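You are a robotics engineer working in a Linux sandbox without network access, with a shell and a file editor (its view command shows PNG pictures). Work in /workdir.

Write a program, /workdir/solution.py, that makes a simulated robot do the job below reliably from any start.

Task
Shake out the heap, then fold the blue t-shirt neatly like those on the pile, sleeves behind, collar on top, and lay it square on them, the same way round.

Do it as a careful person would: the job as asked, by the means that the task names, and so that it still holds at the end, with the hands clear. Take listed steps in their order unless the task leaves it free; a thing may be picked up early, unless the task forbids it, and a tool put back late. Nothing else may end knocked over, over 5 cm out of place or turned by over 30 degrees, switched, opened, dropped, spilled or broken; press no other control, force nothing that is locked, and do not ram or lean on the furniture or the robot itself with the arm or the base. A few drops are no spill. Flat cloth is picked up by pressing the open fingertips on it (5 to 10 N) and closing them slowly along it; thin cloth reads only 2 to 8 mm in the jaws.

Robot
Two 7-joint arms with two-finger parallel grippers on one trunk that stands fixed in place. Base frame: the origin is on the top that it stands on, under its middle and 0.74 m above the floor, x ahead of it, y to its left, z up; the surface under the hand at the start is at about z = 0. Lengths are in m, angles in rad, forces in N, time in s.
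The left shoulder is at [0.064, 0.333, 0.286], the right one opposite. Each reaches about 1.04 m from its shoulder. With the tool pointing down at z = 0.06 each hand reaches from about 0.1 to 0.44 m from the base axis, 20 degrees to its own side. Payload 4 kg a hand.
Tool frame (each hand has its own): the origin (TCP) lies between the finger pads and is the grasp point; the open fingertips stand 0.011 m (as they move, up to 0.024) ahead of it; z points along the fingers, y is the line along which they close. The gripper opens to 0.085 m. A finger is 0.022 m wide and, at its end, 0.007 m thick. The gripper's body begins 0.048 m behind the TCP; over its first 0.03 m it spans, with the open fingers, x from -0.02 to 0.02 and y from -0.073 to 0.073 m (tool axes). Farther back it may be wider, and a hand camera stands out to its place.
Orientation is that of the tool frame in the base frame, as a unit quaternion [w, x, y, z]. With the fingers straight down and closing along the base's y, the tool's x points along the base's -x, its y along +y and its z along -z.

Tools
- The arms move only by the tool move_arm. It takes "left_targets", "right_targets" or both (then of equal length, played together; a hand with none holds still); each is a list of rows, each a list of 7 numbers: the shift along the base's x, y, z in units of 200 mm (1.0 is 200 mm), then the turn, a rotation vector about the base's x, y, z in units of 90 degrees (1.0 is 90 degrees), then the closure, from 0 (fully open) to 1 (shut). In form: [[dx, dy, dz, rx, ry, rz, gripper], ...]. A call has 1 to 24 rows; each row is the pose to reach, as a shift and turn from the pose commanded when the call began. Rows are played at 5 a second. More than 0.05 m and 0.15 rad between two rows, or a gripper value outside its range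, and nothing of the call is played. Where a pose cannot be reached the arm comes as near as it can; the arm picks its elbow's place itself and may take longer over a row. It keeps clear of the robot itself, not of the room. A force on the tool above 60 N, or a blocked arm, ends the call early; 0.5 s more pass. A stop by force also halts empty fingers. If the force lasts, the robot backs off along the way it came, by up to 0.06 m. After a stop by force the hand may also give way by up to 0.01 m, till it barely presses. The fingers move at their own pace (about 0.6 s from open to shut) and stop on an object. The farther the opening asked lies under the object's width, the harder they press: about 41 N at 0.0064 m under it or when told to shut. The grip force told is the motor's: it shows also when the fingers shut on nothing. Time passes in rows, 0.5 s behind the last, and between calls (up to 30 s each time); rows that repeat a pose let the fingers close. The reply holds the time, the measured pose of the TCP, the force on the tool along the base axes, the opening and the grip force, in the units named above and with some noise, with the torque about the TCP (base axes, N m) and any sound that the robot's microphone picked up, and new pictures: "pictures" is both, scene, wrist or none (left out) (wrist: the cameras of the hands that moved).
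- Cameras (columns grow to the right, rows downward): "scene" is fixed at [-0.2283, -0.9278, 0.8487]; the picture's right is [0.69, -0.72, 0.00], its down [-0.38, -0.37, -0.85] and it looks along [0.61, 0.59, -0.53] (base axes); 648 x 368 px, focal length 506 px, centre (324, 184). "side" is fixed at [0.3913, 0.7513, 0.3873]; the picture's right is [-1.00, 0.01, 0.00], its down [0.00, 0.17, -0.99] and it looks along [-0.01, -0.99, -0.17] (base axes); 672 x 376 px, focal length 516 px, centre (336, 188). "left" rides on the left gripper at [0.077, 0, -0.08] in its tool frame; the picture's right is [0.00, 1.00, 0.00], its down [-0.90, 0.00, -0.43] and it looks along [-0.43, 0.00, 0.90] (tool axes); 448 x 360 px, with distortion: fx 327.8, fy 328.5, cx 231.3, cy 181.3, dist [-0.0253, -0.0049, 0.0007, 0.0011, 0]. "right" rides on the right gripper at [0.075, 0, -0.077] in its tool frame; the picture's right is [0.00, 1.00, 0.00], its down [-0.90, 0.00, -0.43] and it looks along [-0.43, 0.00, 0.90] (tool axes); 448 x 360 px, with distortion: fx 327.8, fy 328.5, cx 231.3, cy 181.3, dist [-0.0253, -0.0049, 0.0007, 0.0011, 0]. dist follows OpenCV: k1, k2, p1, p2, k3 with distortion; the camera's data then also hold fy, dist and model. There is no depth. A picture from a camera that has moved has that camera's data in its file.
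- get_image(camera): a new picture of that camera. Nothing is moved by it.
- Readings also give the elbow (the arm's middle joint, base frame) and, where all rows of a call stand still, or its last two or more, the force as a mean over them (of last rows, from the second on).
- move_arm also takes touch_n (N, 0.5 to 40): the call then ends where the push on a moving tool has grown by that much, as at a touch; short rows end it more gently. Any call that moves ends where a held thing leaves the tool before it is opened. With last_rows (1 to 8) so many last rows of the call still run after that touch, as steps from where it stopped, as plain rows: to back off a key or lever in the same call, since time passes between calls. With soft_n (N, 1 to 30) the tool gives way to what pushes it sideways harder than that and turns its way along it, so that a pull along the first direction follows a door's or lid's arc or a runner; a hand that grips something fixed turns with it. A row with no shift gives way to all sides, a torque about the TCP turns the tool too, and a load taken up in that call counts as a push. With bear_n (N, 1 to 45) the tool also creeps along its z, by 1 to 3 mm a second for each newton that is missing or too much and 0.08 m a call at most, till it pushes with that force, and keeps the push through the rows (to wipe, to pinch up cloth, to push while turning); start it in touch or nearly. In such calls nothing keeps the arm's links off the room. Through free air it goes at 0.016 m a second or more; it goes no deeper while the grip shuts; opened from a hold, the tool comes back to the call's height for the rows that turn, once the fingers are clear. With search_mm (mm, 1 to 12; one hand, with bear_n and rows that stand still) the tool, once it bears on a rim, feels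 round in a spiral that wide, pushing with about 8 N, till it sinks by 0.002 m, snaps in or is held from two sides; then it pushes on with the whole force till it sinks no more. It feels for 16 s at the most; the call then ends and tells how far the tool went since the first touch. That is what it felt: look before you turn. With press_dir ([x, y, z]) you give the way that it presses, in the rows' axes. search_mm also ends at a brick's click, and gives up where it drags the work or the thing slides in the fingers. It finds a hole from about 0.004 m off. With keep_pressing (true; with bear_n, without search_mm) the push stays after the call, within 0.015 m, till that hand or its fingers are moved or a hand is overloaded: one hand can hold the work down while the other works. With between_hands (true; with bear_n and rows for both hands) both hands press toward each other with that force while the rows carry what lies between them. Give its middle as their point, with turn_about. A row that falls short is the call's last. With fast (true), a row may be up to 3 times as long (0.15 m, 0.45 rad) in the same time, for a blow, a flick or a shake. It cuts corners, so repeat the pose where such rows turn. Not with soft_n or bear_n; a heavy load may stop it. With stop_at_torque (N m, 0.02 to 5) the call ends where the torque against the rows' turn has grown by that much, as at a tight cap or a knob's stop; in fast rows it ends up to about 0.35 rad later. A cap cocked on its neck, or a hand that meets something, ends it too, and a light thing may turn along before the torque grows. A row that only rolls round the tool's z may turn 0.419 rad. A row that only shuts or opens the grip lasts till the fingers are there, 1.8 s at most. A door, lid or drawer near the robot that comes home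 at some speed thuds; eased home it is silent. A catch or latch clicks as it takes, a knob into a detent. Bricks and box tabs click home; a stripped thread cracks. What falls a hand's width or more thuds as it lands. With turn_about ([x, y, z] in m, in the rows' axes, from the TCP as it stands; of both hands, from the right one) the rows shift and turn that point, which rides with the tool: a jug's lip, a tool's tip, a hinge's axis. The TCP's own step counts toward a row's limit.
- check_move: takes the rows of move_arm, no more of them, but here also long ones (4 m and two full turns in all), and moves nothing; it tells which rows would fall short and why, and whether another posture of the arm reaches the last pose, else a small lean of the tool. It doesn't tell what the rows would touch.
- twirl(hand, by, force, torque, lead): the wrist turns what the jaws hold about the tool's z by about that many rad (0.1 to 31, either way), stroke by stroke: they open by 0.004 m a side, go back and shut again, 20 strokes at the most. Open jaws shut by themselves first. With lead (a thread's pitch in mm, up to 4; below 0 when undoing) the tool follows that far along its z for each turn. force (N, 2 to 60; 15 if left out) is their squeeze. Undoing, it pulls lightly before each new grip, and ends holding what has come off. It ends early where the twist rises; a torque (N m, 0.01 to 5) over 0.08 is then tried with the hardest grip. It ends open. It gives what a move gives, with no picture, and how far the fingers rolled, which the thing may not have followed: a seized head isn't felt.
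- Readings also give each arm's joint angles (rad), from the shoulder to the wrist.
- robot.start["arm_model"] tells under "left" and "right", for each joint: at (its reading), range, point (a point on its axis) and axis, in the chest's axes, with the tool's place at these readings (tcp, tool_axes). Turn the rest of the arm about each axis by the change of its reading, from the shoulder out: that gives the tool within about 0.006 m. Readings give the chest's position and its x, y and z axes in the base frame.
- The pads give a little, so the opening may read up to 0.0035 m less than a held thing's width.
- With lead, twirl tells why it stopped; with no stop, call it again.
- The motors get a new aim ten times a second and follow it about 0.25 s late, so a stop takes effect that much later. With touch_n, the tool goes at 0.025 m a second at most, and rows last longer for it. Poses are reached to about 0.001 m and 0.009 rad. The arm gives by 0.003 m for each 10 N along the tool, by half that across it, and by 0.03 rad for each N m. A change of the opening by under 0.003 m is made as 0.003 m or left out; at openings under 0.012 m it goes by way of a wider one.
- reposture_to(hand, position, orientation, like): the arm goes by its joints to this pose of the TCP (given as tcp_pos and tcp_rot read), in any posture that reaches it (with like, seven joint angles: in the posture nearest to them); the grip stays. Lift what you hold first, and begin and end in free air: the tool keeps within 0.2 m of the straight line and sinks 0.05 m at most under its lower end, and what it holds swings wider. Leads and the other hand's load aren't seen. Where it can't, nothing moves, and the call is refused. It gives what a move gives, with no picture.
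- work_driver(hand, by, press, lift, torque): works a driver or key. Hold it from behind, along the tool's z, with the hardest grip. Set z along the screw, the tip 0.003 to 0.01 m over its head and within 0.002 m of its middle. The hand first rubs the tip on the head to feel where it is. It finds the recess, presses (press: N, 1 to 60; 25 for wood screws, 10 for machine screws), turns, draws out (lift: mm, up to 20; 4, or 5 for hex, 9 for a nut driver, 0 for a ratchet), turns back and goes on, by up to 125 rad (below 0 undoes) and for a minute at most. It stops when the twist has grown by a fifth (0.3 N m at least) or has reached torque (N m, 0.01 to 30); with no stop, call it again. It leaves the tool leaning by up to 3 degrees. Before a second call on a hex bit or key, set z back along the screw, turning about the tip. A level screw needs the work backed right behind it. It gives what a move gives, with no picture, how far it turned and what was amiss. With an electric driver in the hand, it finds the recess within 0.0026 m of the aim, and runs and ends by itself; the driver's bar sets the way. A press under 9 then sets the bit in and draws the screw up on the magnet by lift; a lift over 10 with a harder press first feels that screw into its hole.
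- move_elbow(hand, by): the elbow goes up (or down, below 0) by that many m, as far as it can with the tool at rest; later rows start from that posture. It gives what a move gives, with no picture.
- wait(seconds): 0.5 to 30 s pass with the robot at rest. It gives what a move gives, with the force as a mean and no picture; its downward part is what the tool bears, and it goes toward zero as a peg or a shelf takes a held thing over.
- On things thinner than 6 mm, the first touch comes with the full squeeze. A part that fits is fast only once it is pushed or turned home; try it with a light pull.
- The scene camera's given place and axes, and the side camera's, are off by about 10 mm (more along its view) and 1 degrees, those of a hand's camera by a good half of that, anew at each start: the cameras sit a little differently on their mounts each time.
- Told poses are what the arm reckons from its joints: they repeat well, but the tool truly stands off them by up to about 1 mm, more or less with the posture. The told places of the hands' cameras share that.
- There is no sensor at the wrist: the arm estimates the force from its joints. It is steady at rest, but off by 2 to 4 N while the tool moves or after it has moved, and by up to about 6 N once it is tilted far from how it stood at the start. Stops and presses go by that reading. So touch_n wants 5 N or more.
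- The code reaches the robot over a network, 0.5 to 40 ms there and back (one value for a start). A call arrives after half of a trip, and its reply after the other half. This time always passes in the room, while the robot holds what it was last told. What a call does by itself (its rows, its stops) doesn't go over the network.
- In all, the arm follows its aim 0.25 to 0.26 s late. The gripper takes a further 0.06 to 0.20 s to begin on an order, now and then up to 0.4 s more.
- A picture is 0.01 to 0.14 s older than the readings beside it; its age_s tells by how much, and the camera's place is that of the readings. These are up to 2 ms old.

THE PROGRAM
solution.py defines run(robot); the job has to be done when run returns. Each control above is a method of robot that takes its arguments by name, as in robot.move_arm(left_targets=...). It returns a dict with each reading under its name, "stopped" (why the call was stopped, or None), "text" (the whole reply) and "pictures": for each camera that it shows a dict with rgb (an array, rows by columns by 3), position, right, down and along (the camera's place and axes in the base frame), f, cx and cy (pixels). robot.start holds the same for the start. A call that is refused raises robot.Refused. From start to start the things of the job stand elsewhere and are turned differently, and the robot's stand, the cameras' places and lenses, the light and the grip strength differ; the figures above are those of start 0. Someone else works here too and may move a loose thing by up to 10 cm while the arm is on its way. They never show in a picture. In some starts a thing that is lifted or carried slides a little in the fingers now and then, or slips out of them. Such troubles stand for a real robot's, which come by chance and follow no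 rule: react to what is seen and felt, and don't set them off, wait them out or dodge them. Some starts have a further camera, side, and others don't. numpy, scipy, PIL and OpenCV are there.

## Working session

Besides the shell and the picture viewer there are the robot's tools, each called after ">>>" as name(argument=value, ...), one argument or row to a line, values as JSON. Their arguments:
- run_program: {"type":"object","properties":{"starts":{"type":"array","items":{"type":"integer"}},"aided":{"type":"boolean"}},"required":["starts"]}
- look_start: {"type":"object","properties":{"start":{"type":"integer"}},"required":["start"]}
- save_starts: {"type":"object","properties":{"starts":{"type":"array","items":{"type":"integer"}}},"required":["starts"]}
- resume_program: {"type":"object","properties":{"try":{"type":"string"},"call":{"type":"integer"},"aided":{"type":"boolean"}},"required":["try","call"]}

Start 0 reads:
time_s: 0.0
left_tcp_pos: [0.453, -0.0775, 0.3723]
left_tcp_rot: [0.0, 0.0, 1.0, 0.0]
left_contact_force: [0.0, 0.0, 0.0]
left_wrist_torque: [0.0, 0.0, 0.0]
left_grip_width: 0.0851
left_gripper_force: 0.0
left_joint angles: [0.862, 0.66, 0.171, 0.71, -0.106, 1.778, 2.393]
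left_elbow: [0.232, 0.1368, 0.6179]
right_tcp_pos: [0.3934, -0.5487, 0.3326]
right_tcp_rot: [0.001, 0.0, 1.0, 0.0]
right_contact_force: [0.0, 0.0, 0.0]
right_wrist_torque: [0.0, 0.0, 0.0]
right_grip_width: 0.0851
right_gripper_force: 0.1
right_joint angles: [-0.173, 0.222, 0.524, 1.548, -0.112, 1.4, -2.436]
right_elbow: [0.1529, -0.3531, 0.6962]
chest position: [-0.0002, -0.0001, 0.2858]
chest axes: [[1.0, -0.0004, 0.0], [0.0004, 1.0, 0.0], [0.0, 0.0, 1.0]]
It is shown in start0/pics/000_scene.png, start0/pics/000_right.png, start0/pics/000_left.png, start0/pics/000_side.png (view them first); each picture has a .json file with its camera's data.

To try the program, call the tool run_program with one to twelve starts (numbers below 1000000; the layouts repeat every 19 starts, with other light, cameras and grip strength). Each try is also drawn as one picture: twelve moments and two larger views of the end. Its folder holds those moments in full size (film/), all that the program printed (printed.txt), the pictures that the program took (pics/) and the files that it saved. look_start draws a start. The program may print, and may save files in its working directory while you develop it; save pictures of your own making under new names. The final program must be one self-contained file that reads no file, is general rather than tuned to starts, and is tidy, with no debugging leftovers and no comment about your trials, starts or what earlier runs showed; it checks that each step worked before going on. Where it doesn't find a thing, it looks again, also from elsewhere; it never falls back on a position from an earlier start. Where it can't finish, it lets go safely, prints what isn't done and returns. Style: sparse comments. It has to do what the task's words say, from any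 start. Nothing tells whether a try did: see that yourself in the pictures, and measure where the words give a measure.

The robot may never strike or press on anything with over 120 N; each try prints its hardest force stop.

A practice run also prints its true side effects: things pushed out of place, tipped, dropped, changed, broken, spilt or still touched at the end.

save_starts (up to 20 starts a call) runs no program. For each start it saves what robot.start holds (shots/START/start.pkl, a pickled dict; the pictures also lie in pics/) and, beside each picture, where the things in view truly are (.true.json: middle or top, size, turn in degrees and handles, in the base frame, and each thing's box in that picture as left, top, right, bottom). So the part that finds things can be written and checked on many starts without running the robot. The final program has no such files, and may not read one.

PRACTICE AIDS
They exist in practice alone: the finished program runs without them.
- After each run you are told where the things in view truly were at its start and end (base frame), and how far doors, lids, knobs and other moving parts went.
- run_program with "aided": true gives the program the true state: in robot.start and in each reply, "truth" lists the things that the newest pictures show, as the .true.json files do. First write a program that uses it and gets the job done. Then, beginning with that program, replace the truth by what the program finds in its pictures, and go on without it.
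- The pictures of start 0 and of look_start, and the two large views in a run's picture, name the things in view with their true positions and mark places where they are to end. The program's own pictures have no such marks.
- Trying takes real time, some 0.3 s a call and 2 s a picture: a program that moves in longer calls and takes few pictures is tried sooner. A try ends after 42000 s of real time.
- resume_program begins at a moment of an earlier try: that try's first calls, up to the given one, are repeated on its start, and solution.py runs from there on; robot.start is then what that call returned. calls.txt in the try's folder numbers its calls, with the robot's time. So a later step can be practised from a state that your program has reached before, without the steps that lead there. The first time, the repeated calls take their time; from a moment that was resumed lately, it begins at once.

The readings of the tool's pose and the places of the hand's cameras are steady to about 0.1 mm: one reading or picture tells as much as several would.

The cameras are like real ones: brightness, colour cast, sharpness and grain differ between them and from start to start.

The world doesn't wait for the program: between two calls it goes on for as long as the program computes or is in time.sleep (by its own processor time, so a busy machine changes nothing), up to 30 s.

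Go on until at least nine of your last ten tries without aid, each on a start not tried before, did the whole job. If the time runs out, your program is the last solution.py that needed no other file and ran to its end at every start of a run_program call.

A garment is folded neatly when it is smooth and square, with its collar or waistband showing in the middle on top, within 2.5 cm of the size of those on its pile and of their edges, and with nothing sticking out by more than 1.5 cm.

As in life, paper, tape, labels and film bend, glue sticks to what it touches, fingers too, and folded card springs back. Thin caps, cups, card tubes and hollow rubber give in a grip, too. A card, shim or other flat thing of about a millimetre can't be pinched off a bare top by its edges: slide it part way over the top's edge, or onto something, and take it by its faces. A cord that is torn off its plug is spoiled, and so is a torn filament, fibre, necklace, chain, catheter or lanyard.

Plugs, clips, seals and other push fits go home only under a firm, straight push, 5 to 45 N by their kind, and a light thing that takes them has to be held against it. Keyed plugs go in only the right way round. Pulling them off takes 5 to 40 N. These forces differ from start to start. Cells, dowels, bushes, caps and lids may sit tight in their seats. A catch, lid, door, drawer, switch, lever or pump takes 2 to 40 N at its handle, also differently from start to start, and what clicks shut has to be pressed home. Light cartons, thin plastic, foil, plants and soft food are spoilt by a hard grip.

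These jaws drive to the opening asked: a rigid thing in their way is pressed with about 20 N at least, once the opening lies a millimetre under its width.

```bash
cd /workdir; ls -laR . | head -50; cat start0/pics/*.json; nproc; free -g; python3 -c "import sys; print(sys.version)"; pip list 2>/dev/null
```

```text
.:
total 16
drwxr-xr-x  4 agent agent 4096 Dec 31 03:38 .
drwxr-xr-x 22 root  root  4096 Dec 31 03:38 ..
drwxr-xr-x  2 agent agent 4096 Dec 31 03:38 pics
drwxr-xr-x  3 agent agent 4096 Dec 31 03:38 start0

./pics:
total 8
drwxr-xr-x 2 agent agent 4096 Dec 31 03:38 .
drwxr-xr-x 4 agent agent 4096 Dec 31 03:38 ..

./start0:
total 12
drwxr-xr-x 3 agent agent 4096 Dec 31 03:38 .
drwxr-xr-x 4 agent agent 4096 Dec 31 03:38 ..
drwxr-xr-x 2 agent agent 4096 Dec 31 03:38 pics

./start0/pics:
total 944
drwxr-xr-x 2 agent agent   4096 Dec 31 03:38 .
drwxr-xr-x 3 agent agent   4096 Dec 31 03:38 ..
-rw-r--r-- 1 agent agent    276 Jan  1  1970 000_left.json
-rw-r--r-- 1 agent agent 162816 Jan  1  1970 000_left.png
-rw-r--r-- 1 agent agent    276 Jan  1  1970 000_right.json
-rw-r--r-- 1 agent agent 165489 Jan  1  1970 000_right.png
-rw-r--r-- 1 agent agent    200 Jan  1  1970 000_scene.json
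-rw-r--r-- 1 agent agent 314516 Jan  1  1970 000_scene.png
-rw-r--r-- 1 agent agent    195 Jan  1  1970 000_side.json
-rw-r--r-- 1 agent agent 293857 Jan  1  1970 000_side.png
{"position": [0.3763, -0.0778, 0.4515], "right": [0.001, 1.0, -0.0008], "down": [0.9027, -0.0006, 0.4302], "along": [0.4302, -0.0011, -0.9027], "f": 327.8, "cx": 231.3, "cy": 181.3, "fy": 328.5, "dist": [-0.0253, -0.0049, 0.0007, 0.0011, 0], "model": "radial", "age_s": 0.116}{"position": [0.3168, -0.5487, 0.4099], "right": [0.0012, 1.0, -0.0016], "down": [0.9019, -0.0003, 0.4321], "along": [0.4321, -0.002, -0.9019], "f": 327.8, "cx": 231.3, "cy": 181.3, "fy": 328.5, "dist": [-0.0253, -0.0049, 0.0007, 0.0011, 0], "model": "radial", "age_s": 0.115}{"position": [-0.2283, -0.9278, 0.8487], "right": [0.6935, -0.7205, 0.0], "down": [-0.3816, -0.3673, -0.8482], "along": [0.6111, 0.5882, -0.5297], "f": 505.5, "cx": 324.0, "cy": 184.0, "age_s": 0.102}{"position": [0.3913, 0.7513, 0.3873], "right": [-0.9999, 0.0111, 0.0], "down": [0.0019, 0.169, -0.9856], "along": [-0.011, -0.9856, -0.169], "f": 516.5, "cx": 336.0, "cy": 188.0, "age_s": 0.125}2
               total        used        free      shared  buff/cache   available
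Mem:               3           0           3           0           0           3
Swap:              0           0           0
3.13.15 (main, Aug  5 2026, 12:25:43) [GCC 15.3.0]
```

View /workdir/start0/pics/000_scene.png

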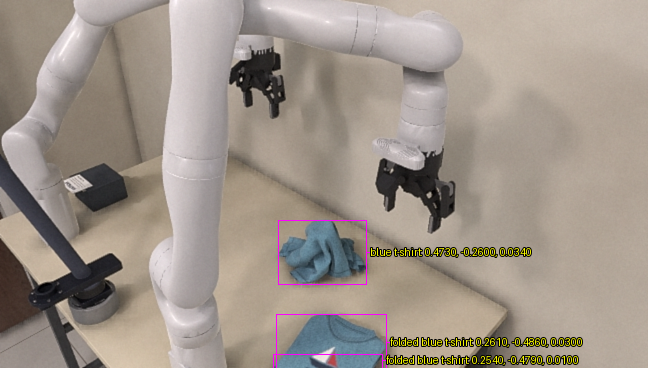

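View /workdir/start0/pics/000_right.png

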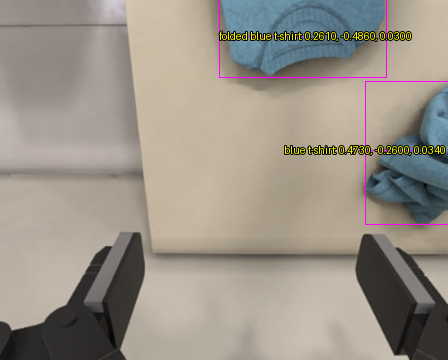

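View /workdir/start0/pics/000_left.png

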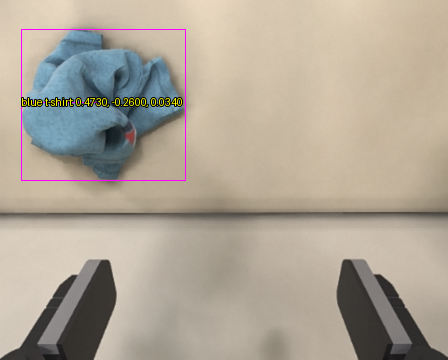

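View /workdir/start0/pics/000_side.png

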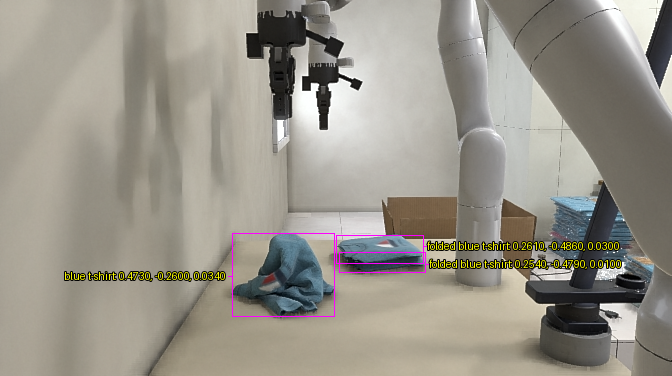

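>>> save_starts(
  starts=[0,1,2,3,4,5,6,7,8,9,10,11,12,13,14,15,16,17,18],
)

```text
shots/0: start.pkl, pics/000_scene.true.json, pics/000_right.true.json, pics/000_left.true.json, pics/000_side.true.json
shots/1: start.pkl, pics/000_scene.true.json, pics/000_right.true.json, pics/000_left.true.json, pics/000_side.true.json
shots/2: start.pkl, pics/000_scene.true.json, pics/000_right.true.json, pics/000_left.true.json, pics/000_side.true.json
shots/3: start.pkl, pics/000_scene.true.json, pics/000_right.true.json, pics/000_left.true.json, pics/000_side.true.json
shots/4: start.pkl, pics/000_scene.true.json, pics/000_right.true.json, pics/000_left.true.json, pics/000_side.true.json
shots/5: start.pkl, pics/000_scene.true.json, pics/000_right.true.json, pics/000_left.true.json, pics/000_side.true.json
shots/6: start.pkl, pics/000_scene.true.json, pics/000_right.true.json, pics/000_left.true.json, pics/000_side.true.json
shots/7: start.pkl, pics/000_scene.true.json, pics/000_right.true.json, pics/000_left.true.json, pics/000_side.true.json
shots/8: start.pkl, pics/000_scene.true.json, pics/000_right.true.json, pics/000_left.true.json, pics/000_side.true.json
shots/9: start.pkl, pics/000_scene.true.json, pics/000_right.true.json, pics/000_left.true.json, pics/000_side.true.json
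shots/10: start.pkl, pics/000_scene.true.json, pics/000_right.true.json, pics/000_left.true.json, pics/000_side.true.json
shots/11: start.pkl, pics/000_scene.true.json, pics/000_right.true.json, pics/000_left.true.json, pics/000_side.true.json
shots/12: start.pkl, pics/000_scene.true.json, pics/000_right.true.json, pics/000_left.true.json, pics/000_side.true.json
shots/13: start.pkl, pics/000_scene.true.json, pics/000_right.true.json, pics/000_left.true.json, pics/000_side.true.json
shots/14: start.pkl, pics/000_scene.true.json, pics/000_right.true.json, pics/000_left.true.json, pics/000_side.true.json
shots/15: start.pkl, pics/000_scene.true.json, pics/000_right.true.json, pics/000_left.true.json, pics/000_side.true.json
shots/16: start.pkl, pics/000_scene.true.json, pics/000_right.true.json, pics/000_left.true.json, pics/000_side.true.json
shots/17: start.pkl, pics/000_scene.true.json, pics/000_right.true.json, pics/000_left.true.json, pics/000_side.true.json
shots/18: start.pkl, pics/000_scene.true.json, pics/000_right.true.json, pics/000_left.true.json, pics/000_side.true.json
```

```bash
cd /workdir; python3 -c "
import json,glob,pickle
for i in range(19):
    s=pickle.load(open(f'shots/{i}/start.pkl','rb'))
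    print(i,list(s['pictures']),s['left_tcp_pos'],s['right_tcp_pos'],s['pictures']['scene']['position'],s['pictures']['side']['position'], s['pictures']['scene']['rgb'].shape, s['pictures']['left']['f'])
    seen={}
    for f in glob.glob(f'shots/{i}/pics/*.true.json'):
        d=json.load(open(f))
        for t in (d if isinstance(d,list) else d['things']):
            t.pop('box',None)
            seen[json.dumps(t)]=1
    for k in seen: print('    ',k)
"
```

```text
0 ['scene', 'right', 'left', 'side'] [0.453, -0.0775, 0.3723] [0.3934, -0.5487, 0.3326] [-0.2283 -0.9278  0.8487] [0.3913 0.7513 0.3873] (368, 648, 3) 327.8
     {"name": "blue t-shirt", "centre": [0.473, -0.26, 0.034], "corners": [[0.518, -0.362, 0.006], [0.581, -0.25, 0.002], [0.473, -0.139, 0.01], [0.374, -0.281, 0.004]], "top_z": 0.121, "own_corners": [[0.379, -0.24, 0.002], [0.455, -0.294, 0.001], [0.518, -0.349, 0.001], [0.475, -0.156, 0.001]], "lies_open": 0.24, "neck": [0.579, -0.256, 0.009]}
     {"name": "folded blue t-shirt", "centre": [0.261, -0.486, 0.03], "size": [0.18, 0.199, 0.02], "yaw": -77.0, "tilt": 0, "foot_top_z": [0.02, 0.041]}
     {"name": "folded blue t-shirt", "centre": [0.254, -0.479, 0.01], "size": [0.18, 0.199, 0.02], "yaw": -80.0, "tilt": 0, "foot_top_z": [-0.002, 0.022]}
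1 ['scene', 'right', 'left', 'side'] [0.3505, 0.137, 0.374] [0.4991, -0.2172, 0.2933] [ 0.7441 -0.3488  0.727 ] [ 0.2696 -0.7207  0.4026] (368, 648, 3) 327.8
     {"name": "blue t-shirt", "centre": [0.431, 0.029, 0.034], "corners": [[0.543, 0.028, 0.006], [0.466, 0.132, 0.002], [0.321, 0.079, 0.01], [0.409, -0.069, 0.004]], "top_z": 0.121, "own_corners": [[0.374, -0.048, 0.002], [0.454, -0.001, 0.001], [0.53, 0.033, 0.001], [0.337, 0.074, 0.001]], "lies_open": 0.23, "neck": [0.471, 0.127, 0.009]}
     {"name": "folded blue t-shirt", "centre": [0.365, -0.295, 0.03], "size": [0.18, 0.199, 0.02], "yaw": -33.0, "tilt": 0, "foot_top_z": [0.02, 0.041]}
2 ['scene', 'right', 'left', 'side'] [0.3363, 0.1681, 0.3737] [0.483, -0.2487, 0.3081] [ 0.0491 -0.4049  0.7294] [ 0.6675 -0.6829  0.4228] (368, 648, 3) 327.8
     {"name": "blue t-shirt", "centre": [0.37, -0.049, 0.034], "corners": [[0.481, -0.033, 0.007], [0.39, 0.058, 0.002], [0.254, -0.016, 0.01], [0.364, -0.149, 0.004]], "top_z": 0.121, "own_corners": [[0.326, -0.134, 0.002], [0.398, -0.075, 0.001], [0.468, -0.03, 0.001], [0.27, -0.018, 0.001]], "lies_open": 0.23, "neck": [0.395, 0.054, 0.009]}
     {"name": "folded blue t-shirt", "centre": [0.361, -0.32, 0.03], "size": [0.18, 0.199, 0.02], "yaw": -39.0, "tilt": 0, "foot_top_z": [0.02, 0.041]}
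3 ['scene', 'right', 'left', 'side'] [0.43, 0.1627, 0.3519] [0.4796, -0.2563, 0.289] [ 0.1088 -0.3581  0.7749] [0.1024 0.5726 0.3841] (368, 648, 3) 327.8
     {"name": "blue t-shirt", "centre": [0.455, 0.024, 0.034], "corners": [[0.543, -0.046, 0.006], [0.547, 0.083, 0.002], [0.4, 0.132, 0.01], [0.377, -0.039, 0.004]], "top_z": 0.121, "own_corners": [[0.363, -0.001, 0.002], [0.455, -0.014, 0.001], [0.536, -0.034, 0.001], [0.41, 0.118, 0.001]], "lies_open": 0.24, "neck": [0.548, 0.076, 0.009]}
     {"name": "folded blue t-shirt", "centre": [0.253, -0.228, 0.03], "size": [0.18, 0.199, 0.02], "yaw": -85.0, "tilt": 0, "foot_top_z": [0.02, 0.041]}
     {"name": "folded blue t-shirt", "centre": [0.247, -0.223, 0.01], "size": [0.18, 0.199, 0.02], "yaw": -88.0, "tilt": 0, "foot_top_z": [-0.002, 0.022]}
4 ['scene', 'right', 'left', 'side'] [0.4555, 0.0634, 0.374] [0.5037, -0.3914, 0.2707] [ 0.2872 -0.7273  0.5493] [ 0.9886 -0.5688  0.3471] (368, 648, 3) 327.8
     {"name": "blue t-shirt", "centre": [0.501, -0.142, 0.034], "corners": [[0.612, -0.148, 0.006], [0.541, -0.041, 0.002], [0.393, -0.087, 0.01], [0.474, -0.239, 0.004]], "top_z": 0.121, "own_corners": [[0.44, -0.216, 0.002], [0.522, -0.173, 0.001], [0.6, -0.142, 0.001], [0.409, -0.092, 0.001]], "lies_open": 0.23, "neck": [0.545, -0.045, 0.009]}
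     {"name": "folded blue t-shirt", "centre": [0.347, -0.482, 0.03], "size": [0.18, 0.199, 0.02], "yaw": -55.0, "tilt": 0, "foot_top_z": [0.02, 0.041]}
     {"name": "folded blue t-shirt", "centre": [0.338, -0.483, 0.01], "size": [0.18, 0.199, 0.02], "yaw": -57.0, "tilt": 0, "foot_top_z": [-0.002, 0.022]}
5 ['scene', 'right', 'left', 'side'] [0.3592, 0.1139, 0.3699] [0.4886, -0.2375, 0.311] [ 0.3639 -0.6107  0.6209] [ 1.0307 -0.8443  0.4367] (368, 648, 3) 327.8
     {"name": "blue t-shirt", "centre": [0.451, -0.077, 0.034], "corners": [[0.553, -0.124, 0.006], [0.525, 0.002, 0.002], [0.371, 0.013, 0.01], [0.391, -0.158, 0.004]], "top_z": 0.121, "own_corners": [[0.368, -0.124, 0.002], [0.46, -0.114, 0.001], [0.543, -0.114, 0.001], [0.383, 0.003, 0.001]], "lies_open": 0.23, "neck": [0.528, -0.004, 0.009]}
     {"name": "folded blue t-shirt", "centre": [0.384, -0.316, 0.03], "size": [0.18, 0.199, 0.02], "yaw": -21.0, "tilt": 0, "foot_top_z": [0.02, 0.041]}
     {"name": "folded blue t-shirt", "centre": [0.374, -0.318, 0.01], "size": [0.18, 0.199, 0.02], "yaw": -24.0, "tilt": 0, "foot_top_z": [-0.002, 0.022]}
6 ['scene', 'right', 'left', 'side'] [0.2787, 0.56, 0.2702] [0.2724, -0.3705, 0.2702] [-0.7995  0.021   1.5638] [-0.7205  0.0664  0.4303] (368, 648, 3) 327.8
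     {"name": "blue t-shirt", "centre": [0.19, -0.191, 0.034], "corners": [[0.251, -0.284, 0.006], [0.295, -0.163, 0.002], [0.17, -0.071, 0.01], [0.096, -0.227, 0.004]], "top_z": 0.121, "own_corners": [[0.094, -0.186, 0.002], [0.177, -0.227, 0.001], [0.248, -0.271, 0.001], [0.175, -0.087, 0.001]], "lies_open": 0.23, "neck": [0.294, -0.17, 0.009]}
     {"name": "label feeder", "centre": [-0.034, 0.52, 0.038], "size": [0.12, 0.118, 0.075], "yaw": -90.0, "tilt": 0, "foot_top_z": [0.0, 0.075]}
7 ['scene', 'right', 'left', 'side'] [0.4589, 0.0297, 0.3739] [0.4502, -0.3048, 0.306] [ 0.7504 -0.3922  0.7486] [ 0.1437 -0.6681  0.4683] (368, 648, 3) 327.8
     {"name": "blue t-shirt", "centre": [0.573, -0.176, 0.034], "corners": [[0.587, -0.276, 0.004], [0.679, -0.138, 0.007], [0.571, -0.068, 0.002], [0.453, -0.168, 0.01]], "top_z": 0.121, "own_corners": [[0.547, -0.268, 0.002], [0.606, -0.197, 0.001], [0.665, -0.138, 0.001], [0.469, -0.167, 0.001]], "lies_open": 0.24, "neck": [0.577, -0.07, 0.009]}
     {"name": "folded blue t-shirt", "centre": [0.507, -0.487, 0.03], "size": [0.18, 0.199, 0.02], "yaw": -67.0, "tilt": 0, "foot_top_z": [0.02, 0.041]}
     {"name": "folded blue t-shirt", "centre": [0.497, -0.489, 0.01], "size": [0.18, 0.199, 0.02], "yaw": -70.0, "tilt": 0, "foot_top_z": [-0.002, 0.022]}
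8 ['scene', 'right', 'left', 'side'] [0.3589, 0.1133, 0.3718] [0.484, -0.247, 0.3239] [ 0.3129 -0.5521  0.6919] [ 0.7952 -0.6156  0.3097] (368, 648, 3) 327.8
     {"name": "blue t-shirt", "centre": [0.352, 0.001, 0.034], "corners": [[0.464, 0.013, 0.006], [0.376, 0.107, 0.002], [0.237, 0.038, 0.01], [0.342, -0.099, 0.004]], "top_z": 0.121, "own_corners": [[0.305, -0.082, 0.002], [0.379, -0.026, 0.001], [0.451, 0.016, 0.001], [0.253, 0.035, 0.001]], "lies_open": 0.24, "neck": [0.381, 0.103, 0.009]}
     {"name": "folded blue t-shirt", "centre": [0.322, -0.396, 0.03], "size": [0.18, 0.199, 0.02], "yaw": -67.0, "tilt": 0, "foot_top_z": [0.02, 0.041]}
     {"name": "folded blue t-shirt", "centre": [0.312, -0.397, 0.01], "size": [0.18, 0.199, 0.02], "yaw": -69.0, "tilt": 0, "foot_top_z": [-0.002, 0.022]}
9 ['scene', 'right', 'left', 'side'] [0.3601, 0.1077, 0.3738] [0.4195, -0.1894, 0.3308] [ 0.6436 -0.3188  0.728 ] [ 0.9001 -0.8196  0.5335] (368, 648, 3) 327.8
     {"name": "blue t-shirt", "centre": [0.442, -0.035, 0.034], "corners": [[0.549, -0.067, 0.006], [0.505, 0.054, 0.002], [0.35, 0.044, 0.01], [0.393, -0.123, 0.004]], "top_z": 0.121, "own_corners": [[0.366, -0.093, 0.002], [0.456, -0.071, 0.001], [0.539, -0.059, 0.001], [0.364, 0.035, 0.001]], "lies_open": 0.24, "neck": [0.508, 0.048, 0.009]}
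     {"name": "folded blue t-shirt", "centre": [0.401, -0.299, 0.03], "size": [0.18, 0.199, 0.02], "yaw": -43.0, "tilt": 0, "foot_top_z": [0.02, 0.041]}
     {"name": "folded blue t-shirt", "centre": [0.394, -0.3, 0.01], "size": [0.18, 0.199, 0.02], "yaw": -45.0, "tilt": 0, "foot_top_z": [-0.002, 0.022]}
10 ['scene', 'right', 'left', 'side'] [0.3538, 0.1274, 0.3739] [0.4847, -0.2456, 0.3132] [ 0.6584 -0.4704  0.7008] [ 0.1979 -0.7146  0.3366] (368, 648, 3) 327.8
     {"name": "blue t-shirt", "centre": [0.482, -0.027, 0.034], "corners": [[0.593, -0.042, 0.007], [0.531, 0.07, 0.002], [0.379, 0.037, 0.01], [0.448, -0.122, 0.004]], "top_z": 0.121, "own_corners": [[0.416, -0.096, 0.002], [0.501, -0.06, 0.001], [0.581, -0.036, 0.001], [0.394, 0.03, 0.001]], "lies_open": 0.23, "neck": [0.535, 0.065, 0.009]}
     {"name": "folded blue t-shirt", "centre": [0.375, -0.299, 0.03], "size": [0.18, 0.199, 0.02], "yaw": -45.0, "tilt": 0, "foot_top_z": [0.02, 0.041]}
     {"name": "folded blue t-shirt", "centre": [0.367, -0.3, 0.01], "size": [0.18, 0.199, 0.02], "yaw": -48.0, "tilt": 0, "foot_top_z": [-0.002, 0.022]}
11 ['scene', 'right', 'left', 'side'] [0.3526, 0.1312, 0.3741] [0.4227, -0.1805, 0.3361] [ 0.7564 -0.6568  0.9227] [ 0.6062 -0.6535  0.3365] (368, 648, 3) 327.8
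     {"name": "blue t-shirt", "centre": [0.409, 0.056, 0.034], "corners": [[0.521, 0.066, 0.006], [0.436, 0.162, 0.002], [0.295, 0.097, 0.01], [0.396, -0.043, 0.004]], "top_z": 0.121, "own_corners": [[0.36, -0.025, 0.002], [0.435, 0.028, 0.001], [0.508, 0.069, 0.001], [0.311, 0.093, 0.001]], "lies_open": 0.23, "neck": [0.441, 0.158, 0.009]}
     {"name": "folded blue t-shirt", "centre": [0.349, -0.359, 0.03], "size": [0.18, 0.199, 0.02], "yaw": -36.0, "tilt": 0, "foot_top_z": [0.02, 0.041]}
     {"name": "folded blue t-shirt", "centre": [0.339, -0.359, 0.01], "size": [0.18, 0.199, 0.02], "yaw": -38.0, "tilt": 0, "foot_top_z": [-0.002, 0.022]}
12 ['scene', 'right', 'left', 'side'] [0.4496, 0.0927, 0.299] [0.4902, -0.3805, 0.269] [ 0.7961 -0.6178  0.5888] [ 0.0704 -0.635   0.4812] (368, 648, 3) 327.8
     {"name": "blue t-shirt", "centre": [0.577, -0.098, 0.034], "corners": [[0.689, -0.099, 0.006], [0.612, 0.005, 0.002], [0.466, -0.049, 0.01], [0.555, -0.197, 0.004]], "top_z": 0.121, "own_corners": [[0.52, -0.176, 0.002], [0.6, -0.129, 0.001], [0.676, -0.094, 0.001], [0.482, -0.053, 0.001]], "lies_open": 0.24, "neck": [0.617, 0.0, 0.009]}
     {"name": "folded blue t-shirt", "centre": [0.546, -0.478, 0.03], "size": [0.18, 0.199, 0.02], "yaw": -52.0, "tilt": 0, "foot_top_z": [0.02, 0.041]}
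     {"name": "folded blue t-shirt", "centre": [0.538, -0.479, 0.01], "size": [0.18, 0.199, 0.02], "yaw": -55.0, "tilt": 0, "foot_top_z": [-0.002, 0.022]}
13 ['scene', 'right', 'left', 'side'] [0.3617, 0.1056, 0.3665] [0.4885, -0.2378, 0.3188] [ 0.631  -0.5254  0.658 ] [ 0.0551 -1.0238  0.3605] (368, 648, 3) 327.8
     {"name": "blue t-shirt", "centre": [0.459, -0.107, 0.034], "corners": [[0.561, -0.153, 0.006], [0.534, -0.028, 0.002], [0.379, -0.016, 0.01], [0.399, -0.188, 0.004]], "top_z": 0.121, "own_corners": [[0.376, -0.154, 0.002], [0.468, -0.144, 0.001], [0.552, -0.144, 0.001], [0.392, -0.027, 0.001]], "lies_open": 0.24, "neck": [0.536, -0.034, 0.009]}
     {"name": "folded blue t-shirt", "centre": [0.385, -0.404, 0.03], "size": [0.18, 0.199, 0.02], "yaw": -58.0, "tilt": 0, "foot_top_z": [0.02, 0.041]}
     {"name": "folded blue t-shirt", "centre": [0.376, -0.405, 0.01], "size": [0.18, 0.199, 0.02], "yaw": -61.0, "tilt": 0, "foot_top_z": [-0.002, 0.022]}
14 ['scene', 'right', 'left', 'side'] [0.3593, 0.1114, 0.3538] [0.4902, -0.2347, 0.2655] [ 0.0897 -0.3747  0.7436] [ 0.7696 -0.5842  0.4477] (368, 648, 3) 327.8
     {"name": "blue t-shirt", "centre": [0.356, -0.018, 0.034], "corners": [[0.468, -0.016, 0.006], [0.389, 0.086, 0.002], [0.245, 0.03, 0.01], [0.337, -0.116, 0.004]], "top_z": 0.121, "own_corners": [[0.301, -0.096, 0.002], [0.38, -0.047, 0.001], [0.456, -0.011, 0.001], [0.261, 0.026, 0.001]], "lies_open": 0.23, "neck": [0.394, 0.082, 0.009]}
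     {"name": "folded blue t-shirt", "centre": [0.354, -0.375, 0.03], "size": [0.18, 0.199, 0.02], "yaw": -48.0, "tilt": 0, "foot_top_z": [0.02, 0.041]}
15 ['scene', 'right', 'left', 'side'] [0.458, -0.0433, 0.374] [0.3643, -0.4499, 0.3269] [ 0.1355 -0.6883  0.6999] [-0.1735 -1.1237  0.3607] (368, 648, 3) 327.8
     {"name": "blue t-shirt", "centre": [0.529, -0.434, 0.034], "corners": [[0.603, -0.519, 0.007], [0.63, -0.393, 0.002], [0.494, -0.319, 0.01], [0.441, -0.483, 0.004]], "top_z": 0.121, "own_corners": [[0.434, -0.443, 0.002], [0.522, -0.472, 0.001], [0.598, -0.506, 0.001], [0.501, -0.334, 0.001]], "lies_open": 0.24, "neck": [0.63, -0.399, 0.009]}
     {"name": "folded blue t-shirt", "centre": [0.248, -0.586, 0.03], "size": [0.18, 0.199, 0.02], "yaw": -121.0, "tilt": 0, "foot_top_z": [0.02, 0.041]}
     {"name": "folded blue t-shirt", "centre": [0.239, -0.576, 0.01], "size": [0.18, 0.199, 0.02], "yaw": -123.0, "tilt": 0, "foot_top_z": [-0.002, 0.022]}
16 ['scene', 'right', 'left', 'side'] [0.3634, 0.0968, 0.3737] [0.4572, -0.2942, 0.2684] [ 0.183  -0.4428  0.7686] [ 0.9986 -0.9483  0.3659] (368, 648, 3) 327.8
     {"name": "blue t-shirt", "centre": [0.535, -0.112, 0.034], "corners": [[0.642, -0.143, 0.006], [0.597, -0.023, 0.002], [0.442, -0.034, 0.01], [0.487, -0.201, 0.004]], "top_z": 0.121, "own_corners": [[0.459, -0.171, 0.002], [0.549, -0.147, 0.001], [0.632, -0.135, 0.001], [0.456, -0.043, 0.001]], "lies_open": 0.24, "neck": [0.6, -0.028, 0.009]}
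     {"name": "folded blue t-shirt", "centre": [0.426, -0.424, 0.03], "size": [0.18, 0.199, 0.02], "yaw": -43.0, "tilt": 0, "foot_top_z": [0.02, 0.041]}
     {"name": "folded blue t-shirt", "centre": [0.419, -0.424, 0.01], "size": [0.18, 0.199, 0.02], "yaw": -46.0, "tilt": 0, "foot_top_z": [-0.002, 0.022]}
17 ['scene', 'right', 'left', 'side'] [0.3679, 0.0763, 0.3329] [0.4969, -0.2199, 0.2852] [ 0.2047 -0.6103  0.5542] [ 0.9106 -0.8903  0.533 ] (368, 648, 3) 327.8
     {"name": "blue t-shirt", "centre": [0.52, -0.075, 0.034], "corners": [[0.631, -0.074, 0.007], [0.553, 0.028, 0.002], [0.408, -0.027, 0.01], [0.499, -0.173, 0.004]], "top_z": 0.121, "own_corners": [[0.464, -0.153, 0.002], [0.543, -0.105, 0.001], [0.619, -0.069, 0.001], [0.425, -0.031, 0.001]], "lies_open": 0.24, "neck": [0.558, 0.024, 0.009]}
     {"name": "folded blue t-shirt", "centre": [0.444, -0.336, 0.03], "size": [0.18, 0.199, 0.02], "yaw": -45.0, "tilt": 0, "foot_top_z": [0.02, 0.041]}
     {"name": "folded blue t-shirt", "centre": [0.437, -0.336, 0.01], "size": [0.18, 0.199, 0.02], "yaw": -47.0, "tilt": 0, "foot_top_z": [-0.002, 0.022]}
18 ['scene', 'right', 'left', 'side'] [0.4563, -0.0563, 0.3686] [0.4214, -0.4758, 0.2788] [ 0.1417 -0.6078  0.7776] [0.4937 0.4024 0.4139] (368, 648, 3) 327.8
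     {"name": "blue t-shirt", "centre": [0.456, -0.262, 0.034], "corners": [[0.528, -0.348, 0.007], [0.557, -0.223, 0.002], [0.423, -0.146, 0.01], [0.367, -0.309, 0.004]], "top_z": 0.121, "own_corners": [[0.361, -0.269, 0.002], [0.448, -0.3, 0.001], [0.524, -0.336, 0.001], [0.43, -0.161, 0.001]], "lies_open": 0.24, "neck": [0.557, -0.229, 0.009]}
     {"name": "folded blue t-shirt", "centre": [0.15, -0.515, 0.03], "size": [0.18, 0.199, 0.02], "yaw": -70.0, "tilt": 0, "foot_top_z": [0.02, 0.041]}
     {"name": "folded blue t-shirt", "centre": [0.141, -0.509, 0.01], "size": [0.18, 0.199, 0.02], "yaw": -73.0, "tilt": 0, "foot_top_z": [-0.002, 0.022]}
```

```bash
cd /workdir; mkdir -p v; cat > mont.py <<'E'
import cv2,numpy as np,sys
def mont(ims,cols,labels=None,w=None):
    h=max(i.shape[0] for i in ims); W=max(i.shape[1] for i in ims)
    rows=(len(ims)+cols-1)//cols
    o=np.zeros((rows*h,cols*W,3),np.uint8)
    for k,i in enumerate(ims):
        r,c=divmod(k,cols)
        if i.ndim==2: i=cv2.cvtColor(i,cv2.COLOR_GRAY2BGR)
        o[r*h:r*h+i.shape[0],c*W:c*W+i.shape[1]]=i
        if labels: cv2.putText(o,str(labels[k]),(c*W+4,r*h+16),0,0.55,(0,0,255),2)
    if w: o=cv2.resize(o,(w,int(o.shape[0]*w/o.shape[1])),interpolation=cv2.INTER_AREA)
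    return o
if __name__=='__main__':
    import os
    out=sys.argv[1]; cols=int(sys.argv[2]); fs=sys.argv[3:]
    cv2.imwrite(out,mont([cv2.imread(f) for f in fs],cols,[os.path.basename(f)[:-4] for f in fs]))
E
python3 -c "
from mont import *
for g,rng in enumerate([range(1,7),range(7,13),range(13,19)]):
    ims=[];l=[]
    for i in rng:
        a=[cv2.imread(f'shots/{i}/pics/000_{c}.png') for c in ['scene','side','left','right']]
        ims.append(np.hstack([x[:360] for x in a])); l.append(i)
    cv2.imwrite(f'v/s{g}.png',mont(ims,1,l,w=1900))
"
```

```text
(no output)
```

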